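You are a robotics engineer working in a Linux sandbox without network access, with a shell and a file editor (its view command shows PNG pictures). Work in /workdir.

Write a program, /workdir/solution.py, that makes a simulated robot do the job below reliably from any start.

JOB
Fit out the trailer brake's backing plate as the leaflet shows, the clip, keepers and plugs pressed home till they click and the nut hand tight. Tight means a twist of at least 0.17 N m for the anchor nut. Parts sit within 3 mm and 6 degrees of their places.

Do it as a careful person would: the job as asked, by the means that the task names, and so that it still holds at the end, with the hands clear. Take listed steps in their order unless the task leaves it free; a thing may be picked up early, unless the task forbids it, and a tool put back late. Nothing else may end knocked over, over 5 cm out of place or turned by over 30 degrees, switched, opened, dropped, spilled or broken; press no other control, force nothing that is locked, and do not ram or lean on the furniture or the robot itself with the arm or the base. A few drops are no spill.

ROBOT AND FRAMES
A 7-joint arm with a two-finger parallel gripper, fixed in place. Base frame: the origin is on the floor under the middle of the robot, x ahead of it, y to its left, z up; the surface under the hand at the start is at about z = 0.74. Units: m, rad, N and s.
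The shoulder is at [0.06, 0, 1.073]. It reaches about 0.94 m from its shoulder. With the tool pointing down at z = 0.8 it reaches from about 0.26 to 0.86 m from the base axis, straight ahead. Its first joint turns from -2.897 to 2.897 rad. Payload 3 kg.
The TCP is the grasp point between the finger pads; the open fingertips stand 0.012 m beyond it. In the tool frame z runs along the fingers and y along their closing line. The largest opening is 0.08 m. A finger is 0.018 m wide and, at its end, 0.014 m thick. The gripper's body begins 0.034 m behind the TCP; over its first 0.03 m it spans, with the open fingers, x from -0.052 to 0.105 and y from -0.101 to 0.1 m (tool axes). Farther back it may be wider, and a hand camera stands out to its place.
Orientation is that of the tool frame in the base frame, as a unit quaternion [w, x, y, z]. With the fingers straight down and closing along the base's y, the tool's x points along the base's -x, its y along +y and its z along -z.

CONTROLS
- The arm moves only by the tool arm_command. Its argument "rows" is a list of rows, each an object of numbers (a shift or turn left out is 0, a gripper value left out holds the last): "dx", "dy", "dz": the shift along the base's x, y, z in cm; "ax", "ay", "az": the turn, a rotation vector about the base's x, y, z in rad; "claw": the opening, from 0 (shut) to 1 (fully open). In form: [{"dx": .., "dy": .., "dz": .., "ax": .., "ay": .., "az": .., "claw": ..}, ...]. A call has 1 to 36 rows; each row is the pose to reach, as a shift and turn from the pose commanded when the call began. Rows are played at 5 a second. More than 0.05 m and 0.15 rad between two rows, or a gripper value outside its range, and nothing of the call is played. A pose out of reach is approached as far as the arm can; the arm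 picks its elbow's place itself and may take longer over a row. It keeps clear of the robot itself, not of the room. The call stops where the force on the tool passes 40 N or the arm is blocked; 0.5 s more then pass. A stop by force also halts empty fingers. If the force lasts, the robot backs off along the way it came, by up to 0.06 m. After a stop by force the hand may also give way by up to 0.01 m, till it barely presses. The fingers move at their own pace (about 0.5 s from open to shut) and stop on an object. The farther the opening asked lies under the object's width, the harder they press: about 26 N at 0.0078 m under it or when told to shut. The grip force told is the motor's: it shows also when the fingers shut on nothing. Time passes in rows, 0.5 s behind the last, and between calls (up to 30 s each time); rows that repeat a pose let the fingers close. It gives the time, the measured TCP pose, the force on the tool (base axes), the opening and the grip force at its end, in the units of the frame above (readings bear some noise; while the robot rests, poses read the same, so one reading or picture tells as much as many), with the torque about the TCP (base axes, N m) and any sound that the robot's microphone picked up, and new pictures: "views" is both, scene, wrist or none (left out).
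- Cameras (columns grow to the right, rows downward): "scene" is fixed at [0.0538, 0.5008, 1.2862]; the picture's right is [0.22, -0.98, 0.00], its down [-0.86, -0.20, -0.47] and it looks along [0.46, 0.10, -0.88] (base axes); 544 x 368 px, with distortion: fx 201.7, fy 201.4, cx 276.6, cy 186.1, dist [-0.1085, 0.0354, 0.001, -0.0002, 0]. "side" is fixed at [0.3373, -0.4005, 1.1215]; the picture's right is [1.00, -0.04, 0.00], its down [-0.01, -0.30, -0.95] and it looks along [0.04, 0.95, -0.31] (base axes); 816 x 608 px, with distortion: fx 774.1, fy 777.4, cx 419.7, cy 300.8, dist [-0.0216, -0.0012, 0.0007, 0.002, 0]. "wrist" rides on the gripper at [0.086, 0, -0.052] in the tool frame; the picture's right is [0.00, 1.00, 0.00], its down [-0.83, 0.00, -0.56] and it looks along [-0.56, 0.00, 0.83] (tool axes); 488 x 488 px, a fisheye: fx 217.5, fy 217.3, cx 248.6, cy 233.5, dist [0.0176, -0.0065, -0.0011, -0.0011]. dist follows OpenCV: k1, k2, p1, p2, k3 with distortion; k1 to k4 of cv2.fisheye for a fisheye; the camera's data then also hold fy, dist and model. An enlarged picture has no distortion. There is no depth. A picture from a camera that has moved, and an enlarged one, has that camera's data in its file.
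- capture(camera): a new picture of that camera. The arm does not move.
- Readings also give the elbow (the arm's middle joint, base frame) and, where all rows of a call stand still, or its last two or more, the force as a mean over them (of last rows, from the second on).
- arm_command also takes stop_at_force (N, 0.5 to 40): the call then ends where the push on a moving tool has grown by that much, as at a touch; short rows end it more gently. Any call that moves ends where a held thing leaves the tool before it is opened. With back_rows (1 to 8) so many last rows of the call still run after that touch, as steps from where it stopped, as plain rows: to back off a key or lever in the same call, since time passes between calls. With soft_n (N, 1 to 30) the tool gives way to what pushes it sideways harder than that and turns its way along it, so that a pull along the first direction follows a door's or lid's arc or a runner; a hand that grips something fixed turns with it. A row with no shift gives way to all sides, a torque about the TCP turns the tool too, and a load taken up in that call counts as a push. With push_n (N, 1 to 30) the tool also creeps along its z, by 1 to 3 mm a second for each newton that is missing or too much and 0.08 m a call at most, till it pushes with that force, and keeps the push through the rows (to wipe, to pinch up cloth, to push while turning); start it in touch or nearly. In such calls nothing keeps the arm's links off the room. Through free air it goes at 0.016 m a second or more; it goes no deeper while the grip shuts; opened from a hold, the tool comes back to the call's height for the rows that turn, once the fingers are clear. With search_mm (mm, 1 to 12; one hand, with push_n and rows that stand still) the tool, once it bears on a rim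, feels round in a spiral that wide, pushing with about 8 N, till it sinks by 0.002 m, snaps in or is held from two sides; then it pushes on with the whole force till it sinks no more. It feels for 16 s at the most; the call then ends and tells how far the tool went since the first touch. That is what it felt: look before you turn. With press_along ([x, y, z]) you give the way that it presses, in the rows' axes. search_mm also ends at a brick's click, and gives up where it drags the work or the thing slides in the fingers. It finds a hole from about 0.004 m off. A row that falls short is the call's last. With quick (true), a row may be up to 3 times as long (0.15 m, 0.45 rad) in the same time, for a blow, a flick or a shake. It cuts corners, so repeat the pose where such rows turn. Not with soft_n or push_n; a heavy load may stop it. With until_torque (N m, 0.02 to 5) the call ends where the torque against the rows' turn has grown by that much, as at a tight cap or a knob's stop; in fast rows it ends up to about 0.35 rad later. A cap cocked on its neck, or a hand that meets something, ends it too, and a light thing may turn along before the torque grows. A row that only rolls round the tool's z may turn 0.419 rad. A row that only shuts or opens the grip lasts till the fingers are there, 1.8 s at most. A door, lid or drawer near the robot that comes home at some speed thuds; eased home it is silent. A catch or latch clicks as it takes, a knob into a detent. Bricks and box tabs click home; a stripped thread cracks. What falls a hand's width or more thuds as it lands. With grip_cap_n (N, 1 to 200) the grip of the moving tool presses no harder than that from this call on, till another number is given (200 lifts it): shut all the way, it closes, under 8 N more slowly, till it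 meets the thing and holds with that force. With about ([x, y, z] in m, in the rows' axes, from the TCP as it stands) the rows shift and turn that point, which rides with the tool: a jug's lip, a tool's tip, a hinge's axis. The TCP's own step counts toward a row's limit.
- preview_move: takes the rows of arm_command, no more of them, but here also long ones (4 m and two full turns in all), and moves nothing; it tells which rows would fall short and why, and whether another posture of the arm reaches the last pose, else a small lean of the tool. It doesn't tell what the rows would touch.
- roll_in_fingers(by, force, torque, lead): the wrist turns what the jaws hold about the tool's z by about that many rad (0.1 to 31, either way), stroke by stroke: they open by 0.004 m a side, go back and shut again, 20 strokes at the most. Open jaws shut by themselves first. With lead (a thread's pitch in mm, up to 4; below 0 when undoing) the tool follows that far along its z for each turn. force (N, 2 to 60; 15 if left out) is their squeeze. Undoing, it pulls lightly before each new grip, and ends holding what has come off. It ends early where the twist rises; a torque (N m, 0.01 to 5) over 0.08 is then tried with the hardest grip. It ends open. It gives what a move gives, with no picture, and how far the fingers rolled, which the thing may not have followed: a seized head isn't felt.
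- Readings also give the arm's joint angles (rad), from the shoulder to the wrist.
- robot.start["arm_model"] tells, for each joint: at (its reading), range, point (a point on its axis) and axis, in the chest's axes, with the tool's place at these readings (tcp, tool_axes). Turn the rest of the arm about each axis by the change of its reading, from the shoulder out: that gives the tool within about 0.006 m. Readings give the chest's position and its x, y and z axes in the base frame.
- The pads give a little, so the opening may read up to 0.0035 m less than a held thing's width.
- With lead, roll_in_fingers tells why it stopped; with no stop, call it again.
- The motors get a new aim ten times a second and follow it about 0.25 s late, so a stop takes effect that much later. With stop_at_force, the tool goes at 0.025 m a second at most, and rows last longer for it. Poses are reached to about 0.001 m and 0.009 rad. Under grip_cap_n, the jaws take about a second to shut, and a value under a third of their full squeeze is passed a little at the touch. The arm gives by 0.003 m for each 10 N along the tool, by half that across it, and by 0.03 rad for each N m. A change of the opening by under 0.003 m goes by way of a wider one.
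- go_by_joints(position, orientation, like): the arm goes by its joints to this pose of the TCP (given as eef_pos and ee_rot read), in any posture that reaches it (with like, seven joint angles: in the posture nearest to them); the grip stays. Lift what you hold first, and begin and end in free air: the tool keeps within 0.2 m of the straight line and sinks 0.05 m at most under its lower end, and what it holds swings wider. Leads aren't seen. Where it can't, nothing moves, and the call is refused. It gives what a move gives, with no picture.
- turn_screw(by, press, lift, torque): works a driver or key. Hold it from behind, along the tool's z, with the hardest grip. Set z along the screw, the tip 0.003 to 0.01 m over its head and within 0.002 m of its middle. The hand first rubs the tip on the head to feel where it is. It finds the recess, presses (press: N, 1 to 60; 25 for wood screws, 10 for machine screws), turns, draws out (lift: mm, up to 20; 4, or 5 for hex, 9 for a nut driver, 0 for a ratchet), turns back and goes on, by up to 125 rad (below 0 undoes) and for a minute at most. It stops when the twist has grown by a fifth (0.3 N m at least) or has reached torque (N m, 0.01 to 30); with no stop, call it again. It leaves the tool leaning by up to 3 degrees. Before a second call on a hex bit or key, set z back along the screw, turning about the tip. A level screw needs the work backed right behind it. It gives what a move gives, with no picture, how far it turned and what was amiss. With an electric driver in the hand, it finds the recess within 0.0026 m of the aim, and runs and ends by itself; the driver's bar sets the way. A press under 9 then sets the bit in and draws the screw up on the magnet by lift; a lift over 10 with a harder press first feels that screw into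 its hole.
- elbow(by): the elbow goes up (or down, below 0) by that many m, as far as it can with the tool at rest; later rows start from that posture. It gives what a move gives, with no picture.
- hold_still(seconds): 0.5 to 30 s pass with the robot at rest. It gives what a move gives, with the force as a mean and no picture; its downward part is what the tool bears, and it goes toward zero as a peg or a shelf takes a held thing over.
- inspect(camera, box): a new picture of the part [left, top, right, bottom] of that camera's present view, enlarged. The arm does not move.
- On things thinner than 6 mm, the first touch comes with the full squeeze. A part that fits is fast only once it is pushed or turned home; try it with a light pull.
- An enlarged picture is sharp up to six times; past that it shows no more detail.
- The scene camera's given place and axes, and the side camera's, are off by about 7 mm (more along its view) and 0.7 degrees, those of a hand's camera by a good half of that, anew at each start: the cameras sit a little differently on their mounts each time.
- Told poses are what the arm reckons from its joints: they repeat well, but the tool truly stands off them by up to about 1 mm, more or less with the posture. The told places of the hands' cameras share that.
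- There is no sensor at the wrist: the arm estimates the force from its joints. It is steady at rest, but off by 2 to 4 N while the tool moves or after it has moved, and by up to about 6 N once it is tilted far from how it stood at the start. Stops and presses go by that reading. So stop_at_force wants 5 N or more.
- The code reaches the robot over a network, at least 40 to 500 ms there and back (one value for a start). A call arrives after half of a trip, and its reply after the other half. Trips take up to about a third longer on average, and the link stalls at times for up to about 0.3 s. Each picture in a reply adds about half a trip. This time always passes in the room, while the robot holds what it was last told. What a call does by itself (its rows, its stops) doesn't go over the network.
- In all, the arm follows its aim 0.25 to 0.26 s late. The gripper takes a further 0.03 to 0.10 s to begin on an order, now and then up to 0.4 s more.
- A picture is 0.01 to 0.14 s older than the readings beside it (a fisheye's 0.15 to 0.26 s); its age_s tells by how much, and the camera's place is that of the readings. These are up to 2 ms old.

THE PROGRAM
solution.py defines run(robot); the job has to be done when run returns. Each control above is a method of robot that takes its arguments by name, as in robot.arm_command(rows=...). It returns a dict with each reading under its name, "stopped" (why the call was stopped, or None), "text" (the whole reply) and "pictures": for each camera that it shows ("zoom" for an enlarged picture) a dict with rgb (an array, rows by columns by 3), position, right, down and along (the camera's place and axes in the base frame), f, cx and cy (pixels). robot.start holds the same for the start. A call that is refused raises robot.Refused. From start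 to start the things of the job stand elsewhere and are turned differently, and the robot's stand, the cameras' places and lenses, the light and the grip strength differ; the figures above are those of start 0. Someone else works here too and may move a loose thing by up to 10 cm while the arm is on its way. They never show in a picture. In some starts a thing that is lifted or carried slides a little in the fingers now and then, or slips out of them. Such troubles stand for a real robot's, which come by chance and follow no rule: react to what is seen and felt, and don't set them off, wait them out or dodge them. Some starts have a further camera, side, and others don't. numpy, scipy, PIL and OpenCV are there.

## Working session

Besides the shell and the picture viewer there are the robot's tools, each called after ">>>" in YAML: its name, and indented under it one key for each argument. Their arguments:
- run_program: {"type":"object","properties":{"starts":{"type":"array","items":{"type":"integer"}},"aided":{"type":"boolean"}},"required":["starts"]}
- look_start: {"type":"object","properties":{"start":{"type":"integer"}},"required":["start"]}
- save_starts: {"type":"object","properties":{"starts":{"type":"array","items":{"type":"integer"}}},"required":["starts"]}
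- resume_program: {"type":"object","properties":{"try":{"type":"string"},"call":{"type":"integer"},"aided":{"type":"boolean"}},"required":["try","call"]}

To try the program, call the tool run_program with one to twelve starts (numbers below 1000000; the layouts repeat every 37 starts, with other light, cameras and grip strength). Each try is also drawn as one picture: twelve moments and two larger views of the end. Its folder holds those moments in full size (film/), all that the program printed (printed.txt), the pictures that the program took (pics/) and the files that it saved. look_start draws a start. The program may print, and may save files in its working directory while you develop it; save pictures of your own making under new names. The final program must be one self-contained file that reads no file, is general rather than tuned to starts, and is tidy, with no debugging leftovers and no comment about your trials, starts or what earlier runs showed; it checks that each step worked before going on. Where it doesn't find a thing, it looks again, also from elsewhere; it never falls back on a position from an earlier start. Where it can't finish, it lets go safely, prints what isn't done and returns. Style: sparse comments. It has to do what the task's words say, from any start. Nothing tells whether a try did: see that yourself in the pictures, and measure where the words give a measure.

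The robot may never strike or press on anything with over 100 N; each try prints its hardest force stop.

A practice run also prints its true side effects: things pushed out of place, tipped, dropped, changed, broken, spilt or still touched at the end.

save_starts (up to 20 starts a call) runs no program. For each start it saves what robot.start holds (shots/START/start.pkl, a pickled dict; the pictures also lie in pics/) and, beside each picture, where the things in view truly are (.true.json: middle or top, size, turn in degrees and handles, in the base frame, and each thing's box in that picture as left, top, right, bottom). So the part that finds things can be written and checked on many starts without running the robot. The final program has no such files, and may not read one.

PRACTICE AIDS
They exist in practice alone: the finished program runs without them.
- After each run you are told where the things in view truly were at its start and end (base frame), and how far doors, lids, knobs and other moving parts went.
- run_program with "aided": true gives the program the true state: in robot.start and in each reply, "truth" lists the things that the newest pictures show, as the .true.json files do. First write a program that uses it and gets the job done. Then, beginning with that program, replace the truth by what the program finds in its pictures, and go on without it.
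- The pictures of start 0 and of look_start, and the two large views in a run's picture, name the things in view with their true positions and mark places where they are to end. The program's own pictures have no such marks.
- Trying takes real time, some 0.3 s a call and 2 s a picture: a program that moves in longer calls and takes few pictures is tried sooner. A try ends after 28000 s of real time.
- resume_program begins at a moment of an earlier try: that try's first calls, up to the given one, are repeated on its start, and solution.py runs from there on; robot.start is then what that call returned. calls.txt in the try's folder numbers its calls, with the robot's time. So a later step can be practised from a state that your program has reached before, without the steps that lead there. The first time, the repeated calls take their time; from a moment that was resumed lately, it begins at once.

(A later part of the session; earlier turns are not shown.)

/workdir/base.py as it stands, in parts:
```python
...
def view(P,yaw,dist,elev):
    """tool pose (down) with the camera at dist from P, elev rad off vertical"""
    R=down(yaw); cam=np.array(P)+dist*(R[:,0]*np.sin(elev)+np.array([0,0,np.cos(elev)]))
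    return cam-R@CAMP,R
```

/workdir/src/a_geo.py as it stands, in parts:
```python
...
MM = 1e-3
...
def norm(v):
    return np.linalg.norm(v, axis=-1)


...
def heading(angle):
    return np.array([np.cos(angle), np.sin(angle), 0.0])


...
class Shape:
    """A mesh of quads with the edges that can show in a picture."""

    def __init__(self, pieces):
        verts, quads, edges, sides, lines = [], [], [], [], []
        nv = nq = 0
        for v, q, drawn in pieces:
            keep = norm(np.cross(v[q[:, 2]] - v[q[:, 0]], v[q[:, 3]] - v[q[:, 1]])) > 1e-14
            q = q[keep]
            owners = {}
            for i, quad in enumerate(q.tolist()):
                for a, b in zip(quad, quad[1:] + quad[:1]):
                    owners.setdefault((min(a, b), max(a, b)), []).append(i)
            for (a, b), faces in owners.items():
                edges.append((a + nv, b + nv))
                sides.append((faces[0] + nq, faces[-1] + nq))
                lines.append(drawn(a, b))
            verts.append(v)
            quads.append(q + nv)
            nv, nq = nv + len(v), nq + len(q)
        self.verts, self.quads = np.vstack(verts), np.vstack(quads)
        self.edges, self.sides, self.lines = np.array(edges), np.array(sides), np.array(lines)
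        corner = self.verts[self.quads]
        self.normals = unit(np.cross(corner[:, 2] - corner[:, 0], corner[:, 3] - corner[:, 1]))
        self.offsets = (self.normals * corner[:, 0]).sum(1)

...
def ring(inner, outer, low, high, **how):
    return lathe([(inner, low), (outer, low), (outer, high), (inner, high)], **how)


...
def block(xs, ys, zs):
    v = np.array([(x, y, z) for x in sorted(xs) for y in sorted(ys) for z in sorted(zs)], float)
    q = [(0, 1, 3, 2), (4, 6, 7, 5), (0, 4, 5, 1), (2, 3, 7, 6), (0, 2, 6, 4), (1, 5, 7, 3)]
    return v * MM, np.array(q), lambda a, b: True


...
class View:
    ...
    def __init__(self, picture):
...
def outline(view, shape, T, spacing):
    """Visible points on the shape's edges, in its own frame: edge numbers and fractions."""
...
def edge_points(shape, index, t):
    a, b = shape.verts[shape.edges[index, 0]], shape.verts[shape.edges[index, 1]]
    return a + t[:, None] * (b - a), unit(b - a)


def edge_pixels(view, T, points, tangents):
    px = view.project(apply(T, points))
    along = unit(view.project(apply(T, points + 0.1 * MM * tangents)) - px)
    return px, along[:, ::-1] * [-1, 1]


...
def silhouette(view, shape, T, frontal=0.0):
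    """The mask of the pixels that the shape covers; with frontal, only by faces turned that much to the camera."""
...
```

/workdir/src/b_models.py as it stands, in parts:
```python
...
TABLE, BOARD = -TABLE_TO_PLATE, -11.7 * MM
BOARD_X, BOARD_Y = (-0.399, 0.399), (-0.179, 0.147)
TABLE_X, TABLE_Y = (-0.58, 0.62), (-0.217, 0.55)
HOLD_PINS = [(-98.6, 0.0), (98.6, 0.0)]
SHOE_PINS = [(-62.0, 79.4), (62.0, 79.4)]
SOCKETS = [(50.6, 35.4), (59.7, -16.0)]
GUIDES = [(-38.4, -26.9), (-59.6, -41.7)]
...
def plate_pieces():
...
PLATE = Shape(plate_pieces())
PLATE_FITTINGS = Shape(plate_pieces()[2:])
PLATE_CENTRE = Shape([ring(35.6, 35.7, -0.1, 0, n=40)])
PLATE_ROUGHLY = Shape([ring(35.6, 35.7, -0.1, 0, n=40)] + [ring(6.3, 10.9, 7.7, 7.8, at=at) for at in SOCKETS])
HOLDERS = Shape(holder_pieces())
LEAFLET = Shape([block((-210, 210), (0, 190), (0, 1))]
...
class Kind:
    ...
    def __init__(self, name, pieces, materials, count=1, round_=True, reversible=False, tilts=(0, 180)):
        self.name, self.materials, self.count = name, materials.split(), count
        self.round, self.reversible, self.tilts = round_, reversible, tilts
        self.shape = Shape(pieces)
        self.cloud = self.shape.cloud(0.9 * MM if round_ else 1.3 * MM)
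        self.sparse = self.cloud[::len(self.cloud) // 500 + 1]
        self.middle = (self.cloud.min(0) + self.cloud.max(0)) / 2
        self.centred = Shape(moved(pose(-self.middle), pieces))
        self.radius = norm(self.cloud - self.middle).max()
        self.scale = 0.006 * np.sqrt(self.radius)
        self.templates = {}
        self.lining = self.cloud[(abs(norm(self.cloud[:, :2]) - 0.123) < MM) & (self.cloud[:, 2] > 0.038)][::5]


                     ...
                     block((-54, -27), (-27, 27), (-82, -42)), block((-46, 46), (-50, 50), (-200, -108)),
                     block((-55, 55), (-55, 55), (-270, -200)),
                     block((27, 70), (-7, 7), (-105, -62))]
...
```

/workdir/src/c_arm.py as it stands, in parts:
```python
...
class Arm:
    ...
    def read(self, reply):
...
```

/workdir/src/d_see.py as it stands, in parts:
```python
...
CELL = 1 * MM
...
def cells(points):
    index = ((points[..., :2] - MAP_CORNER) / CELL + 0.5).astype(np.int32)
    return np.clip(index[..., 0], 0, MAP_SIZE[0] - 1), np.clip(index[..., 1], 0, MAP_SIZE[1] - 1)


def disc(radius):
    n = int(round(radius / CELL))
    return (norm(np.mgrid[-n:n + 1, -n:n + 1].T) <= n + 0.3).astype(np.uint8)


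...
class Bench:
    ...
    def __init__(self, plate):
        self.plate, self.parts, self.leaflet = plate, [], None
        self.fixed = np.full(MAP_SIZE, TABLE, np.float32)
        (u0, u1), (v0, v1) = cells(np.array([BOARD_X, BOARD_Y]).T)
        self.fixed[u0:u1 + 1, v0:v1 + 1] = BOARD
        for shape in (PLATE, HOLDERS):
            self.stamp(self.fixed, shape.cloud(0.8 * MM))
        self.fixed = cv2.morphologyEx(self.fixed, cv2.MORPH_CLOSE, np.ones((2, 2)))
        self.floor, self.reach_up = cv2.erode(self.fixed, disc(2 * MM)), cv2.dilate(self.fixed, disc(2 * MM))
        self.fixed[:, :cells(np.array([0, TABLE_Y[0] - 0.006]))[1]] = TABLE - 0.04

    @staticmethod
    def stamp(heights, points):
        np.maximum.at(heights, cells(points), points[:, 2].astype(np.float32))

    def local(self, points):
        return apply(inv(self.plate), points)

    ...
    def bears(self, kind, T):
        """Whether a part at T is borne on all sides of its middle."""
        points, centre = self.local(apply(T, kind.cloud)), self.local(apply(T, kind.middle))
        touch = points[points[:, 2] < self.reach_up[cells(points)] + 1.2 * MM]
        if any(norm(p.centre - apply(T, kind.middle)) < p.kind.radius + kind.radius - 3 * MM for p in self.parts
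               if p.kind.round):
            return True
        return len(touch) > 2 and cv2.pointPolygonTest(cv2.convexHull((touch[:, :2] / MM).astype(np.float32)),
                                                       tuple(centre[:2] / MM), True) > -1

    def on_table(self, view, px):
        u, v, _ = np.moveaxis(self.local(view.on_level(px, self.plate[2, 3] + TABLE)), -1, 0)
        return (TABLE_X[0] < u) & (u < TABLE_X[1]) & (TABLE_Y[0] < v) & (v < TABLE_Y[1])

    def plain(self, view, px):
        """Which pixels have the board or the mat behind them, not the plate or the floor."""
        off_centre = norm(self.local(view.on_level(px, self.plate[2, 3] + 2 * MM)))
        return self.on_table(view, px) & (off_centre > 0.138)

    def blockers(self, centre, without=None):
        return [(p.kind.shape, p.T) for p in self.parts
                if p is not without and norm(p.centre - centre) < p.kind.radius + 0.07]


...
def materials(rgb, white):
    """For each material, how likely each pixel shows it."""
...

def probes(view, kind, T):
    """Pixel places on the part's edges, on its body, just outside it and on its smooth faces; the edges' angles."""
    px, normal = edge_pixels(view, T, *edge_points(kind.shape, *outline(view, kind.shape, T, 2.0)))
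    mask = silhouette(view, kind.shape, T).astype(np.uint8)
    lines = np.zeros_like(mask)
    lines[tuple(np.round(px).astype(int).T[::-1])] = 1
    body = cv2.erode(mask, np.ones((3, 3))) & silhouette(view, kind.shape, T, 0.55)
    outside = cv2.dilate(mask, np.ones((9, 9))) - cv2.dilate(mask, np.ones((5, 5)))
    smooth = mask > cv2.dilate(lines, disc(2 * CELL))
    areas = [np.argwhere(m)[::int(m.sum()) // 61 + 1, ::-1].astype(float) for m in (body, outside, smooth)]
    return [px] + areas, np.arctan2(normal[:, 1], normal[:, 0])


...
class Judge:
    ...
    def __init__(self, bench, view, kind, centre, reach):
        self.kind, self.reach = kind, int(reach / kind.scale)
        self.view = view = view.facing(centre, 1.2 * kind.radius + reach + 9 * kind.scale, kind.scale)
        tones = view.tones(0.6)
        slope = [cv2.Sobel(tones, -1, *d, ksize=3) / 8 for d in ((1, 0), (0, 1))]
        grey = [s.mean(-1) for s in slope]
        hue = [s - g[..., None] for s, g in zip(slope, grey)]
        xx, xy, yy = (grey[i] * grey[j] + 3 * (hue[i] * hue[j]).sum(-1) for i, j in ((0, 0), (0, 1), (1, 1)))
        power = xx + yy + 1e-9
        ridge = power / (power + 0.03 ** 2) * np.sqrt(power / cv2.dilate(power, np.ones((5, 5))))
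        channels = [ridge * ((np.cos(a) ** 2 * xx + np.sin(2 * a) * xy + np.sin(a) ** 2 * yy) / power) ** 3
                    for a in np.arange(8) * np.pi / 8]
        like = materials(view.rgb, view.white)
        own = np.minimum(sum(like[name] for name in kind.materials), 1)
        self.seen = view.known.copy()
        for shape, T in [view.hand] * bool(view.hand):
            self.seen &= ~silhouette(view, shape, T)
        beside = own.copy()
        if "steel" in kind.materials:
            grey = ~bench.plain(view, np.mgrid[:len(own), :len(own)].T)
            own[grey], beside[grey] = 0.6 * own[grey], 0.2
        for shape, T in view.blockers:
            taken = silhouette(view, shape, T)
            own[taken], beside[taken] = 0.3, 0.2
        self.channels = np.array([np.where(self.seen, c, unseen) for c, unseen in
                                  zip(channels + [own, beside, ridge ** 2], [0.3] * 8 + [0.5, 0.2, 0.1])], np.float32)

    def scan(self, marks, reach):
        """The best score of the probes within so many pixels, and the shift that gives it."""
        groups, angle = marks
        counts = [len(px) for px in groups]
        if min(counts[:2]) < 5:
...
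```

View /workdir/tmp/s.png

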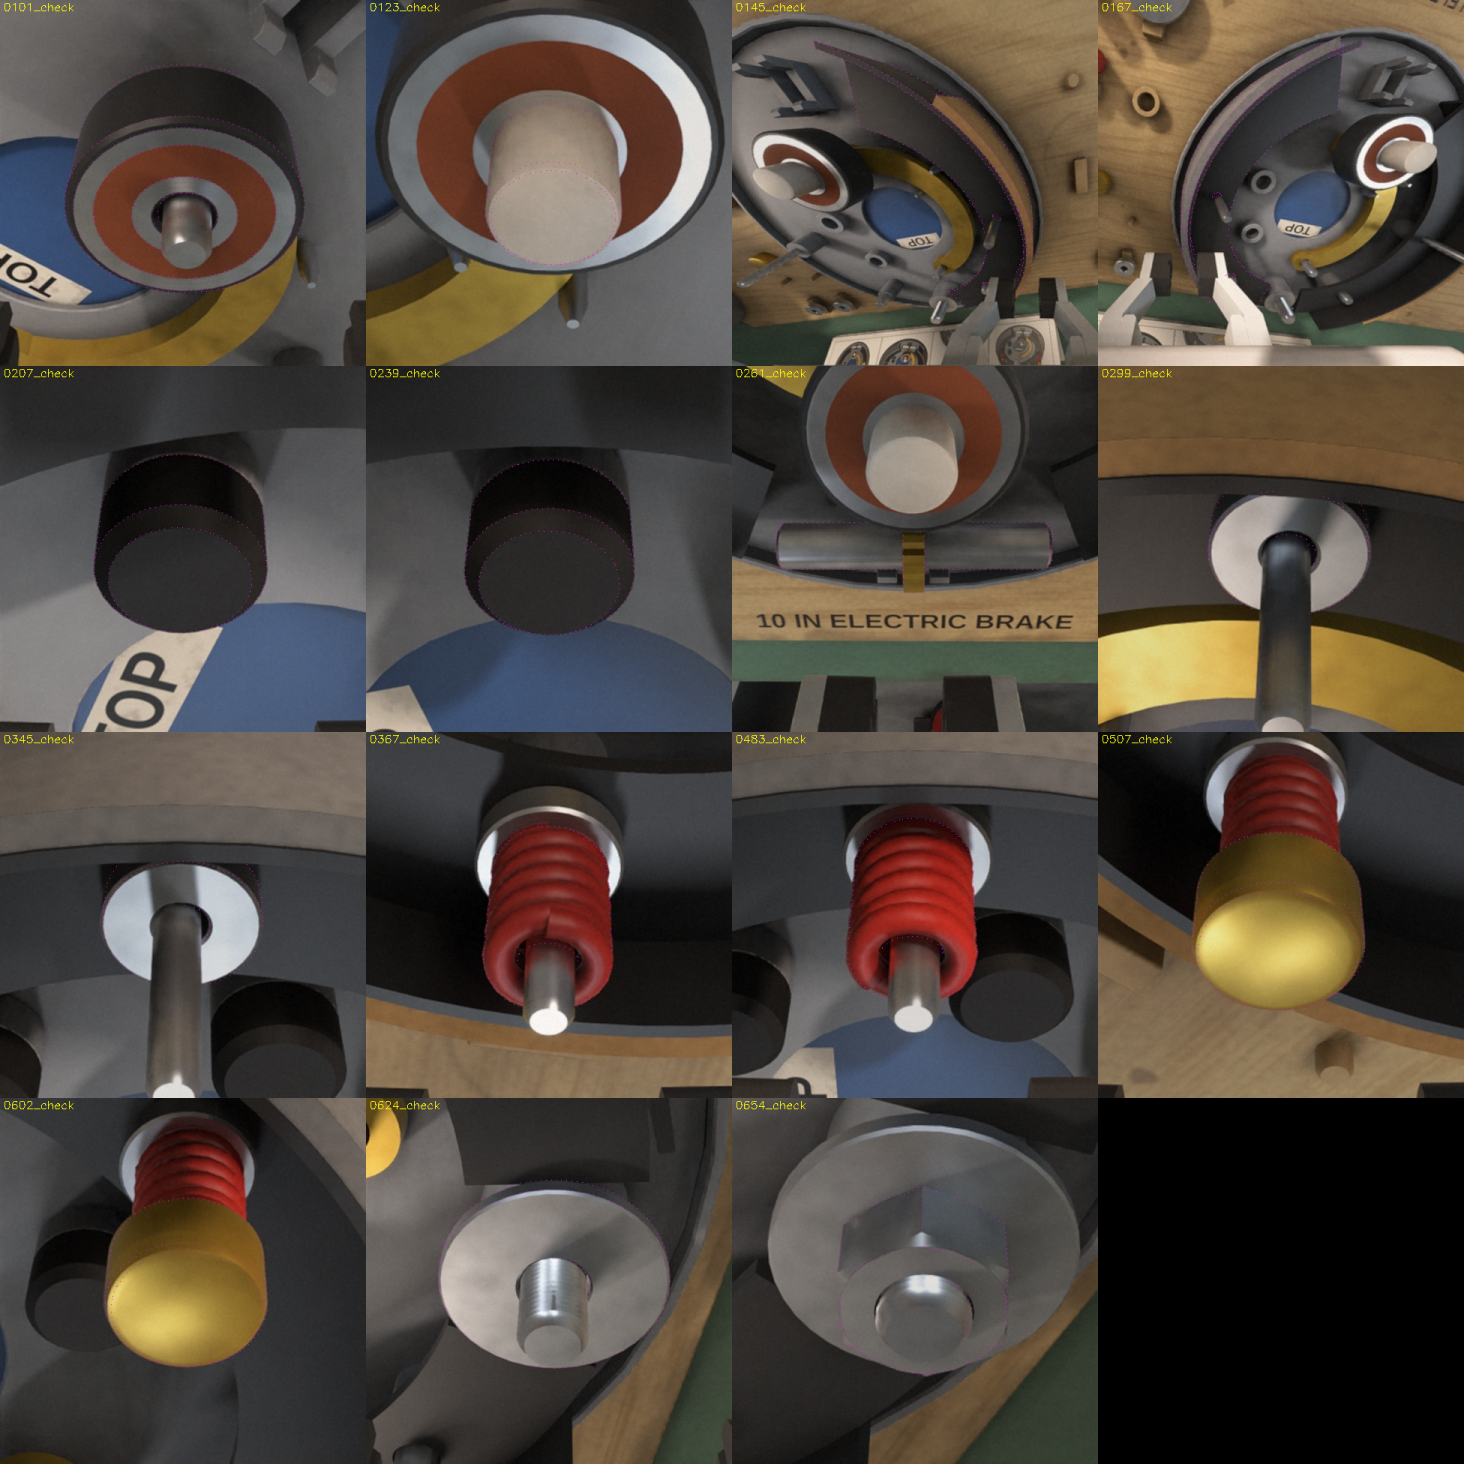

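```bash
cd /workdir && cp -r src tmp/src_011 && python3 - <<'E'
import re
def sub(f,a,b,n=1):
    s=open(f).read(); assert s.count(a)>=1,(f,a); assert n==0 or s.count(a)==n,(f,a,s.count(a)); open(f,'w').write(s.replace(a,b))
A,B,C,D,E,F=['src/'+x for x in ('a_geo.py','b_models.py','c_arm.py','d_see.py','e_plan.py','f_job.py')]
sub(A,'''    def __init__(self, pieces):
        verts, quads''','''    def __init__(self, pieces, materials="steel"):
        self.materials = set(materials.split())
        verts, quads''')
sub(B,'''TABLE_X, TABLE_Y = (-0.58, 0.62), (-0.217, 0.55)
''','''TABLE_X, TABLE_Y = (-0.58, 0.62), (-0.217, 0.55)
WALL_X, SILL_X, SILL_Y, SILL_TOP = 0.635, 0.585, 0.0, 0.22
PLATE_RADIUS = 0.135
''')
sub(B,'''PLATE_FITTINGS = Shape(plate_pieces()[2:])
PLATE_CENTRE = Shape([ring(35.6, 35.7, -0.1, 0, n=40)])
PLATE_ROUGHLY = Shape([ring(35.6, 35.7, -0.1, 0, n=40)] + [ring(6.3, 10.9, 7.7, 7.8, at=at) for at in SOCKETS])
''','''CENTRE_RING = ring(35.6, 35.7, -0.1, 0, n=40)
PLATE_FITTINGS = Shape([CENTRE_RING] + plate_pieces()[1:])
PLATE_CENTRE = Shape([CENTRE_RING])
PLATE_ROUGHLY = Shape([CENTRE_RING] + [ring(6.3, 10.9, 7.7, 7.8, at=at) for at in SOCKETS])
''')
sub(B,'''        self.shape = Shape(pieces)
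''','''        self.shape = Shape(pieces, materials)
''')
sub(B,'block((-55, 55), (-55, 55), (-270, -200))','block((-55, 55), (-55, 55), (-285, -200))')
sub(D,'''        self.floor, self.reach_up = cv2.erode(self.fixed, disc(2 * MM)), cv2.dilate(self.fixed, disc(2 * MM))
        self.fixed[:, :cells(np.array([0, TABLE_Y[0] - 0.006]))[1]] = TABLE - 0.04
''','''        self.ground = self.fixed.copy()
        self.build_on(np.zeros((0, 3)))
        self.fixed[:, :cells(np.array([0, TABLE_Y[0] - 0.006]))[1]] = TABLE - 0.04
        (sill, wall), (end, _) = cells(np.array([[SILL_X, SILL_Y], [WALL_X, 0]]))
        self.fixed[sill:, :end], self.fixed[wall:] = SILL_TOP, 2.0

    def build_on(self, points):
        """Adds to what loose parts can rest on."""
        self.stamp(self.ground, points)
        ground = cv2.morphologyEx(self.ground, cv2.MORPH_CLOSE, np.ones((2, 2)))
        self.floor, self.reach_up = cv2.erode(ground, disc(2 * MM)), cv2.dilate(ground, disc(2 * MM))
''')
sub(D,'''               if p.kind.round):
            return True''','''               if p.kind.round and not p.fitted):
            return True''')
sub(D,'''        return self.on_table(view, px) & (off_centre > 0.138)

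    def blockers(self, centre, without=None):
        return [(p.kind.shape, p.T) for p in self.parts
                if p is not without and norm(p.centre - centre) < p.kind.radius + 0.07]
''','''        return self.on_table(view, px) & (off_centre > PLATE_RADIUS + 3 * MM)

    def on_plate(self, point, margin=0.0):
        return norm(self.local(point)[:2]) < PLATE_RADIUS + margin

    def blockers(self, centre, without=None):
        near = [p for p in self.parts if p is not without and norm(p.centre - centre) < p.kind.radius + 0.07]
        return [(p.kind.shape, p.T) for p in near] + [(PLATE_FITTINGS, self.plate)] * int(self.on_plate(centre, 0.015))
''')
sub(D,'''            taken = silhouette(view, shape, T)
            own[taken], beside[taken] = 0.3, 0.2
''','''            taken = silhouette(view, shape, T)
            own[taken] = 0.3 if shape.materials & kind.shape.materials else np.maximum(own[taken], 0.3)
            beside[taken] = 0.2
            px, normal = edge_pixels(view, T, *edge_points(shape, *outline(view, shape, T, 1.5)))
            for k, channel in enumerate(channels):
                along = px[abs(normal @ heading(k * np.pi / 8)[:2]) > 0.85]
                known = cv2.dilate(dots(view, along), disc(2 * CELL)) > 0
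                channel[known] = np.minimum(channel[known], 0.3)
''')
sub(D,'''def probes(view, kind, T):''','''def dots(view, px):
    mask = np.zeros(view.size[::-1], np.uint8)
    mask[tuple(np.round(px).astype(int).T[::-1])] = 1
    return mask


def probes(view, kind, T):''')
sub(D,'''    lines = np.zeros_like(mask)
    lines[tuple(np.round(px).astype(int).T[::-1])] = 1
''','')
sub(D,'cv2.dilate(lines, disc(2 * CELL))','cv2.dilate(dots(view, px), disc(2 * CELL))')
E
sed -n '/^def take_stock/,$p' src/d_see.py >/dev/null; OMP_NUM_THREADS=1 timeout 550 python3 t7.py 0 1 13 2>&1 | tail -20 | cut -c1-220
```

```text
== 0 17 leaflet [-0.064  0.253] -15 1.1 12.1 minq [('clip', 0.54), ('nut', 0.58), ('plug', 0.6)]
   extra [('nut', 0.58, [0.277, -0.188, -0.011], 28)]
== 1 17 leaflet [0.094 0.215] 1 1.1 9.6 minq [('green spring', 0.58), ('adjuster', 0.58), ('plug', 0.63)]
   off green spring 0.58 [ 0.1 -1.8  4.4] 38 0
   off adjuster 0.58 [ 1.2 -1.1 -0.5] 1 11
   extra [('nut', 0.67, [0.193, -0.179, -0.006], 0)]
== 13 17 leaflet [-0.058  0.235] 7 0.9 10.1 minq [('nut', 0.66), ('adjuster', 0.67), ('plug', 0.67)]
   extra [('nut', 0.66, [0.058, -0.176, -0.006], 0)]
```

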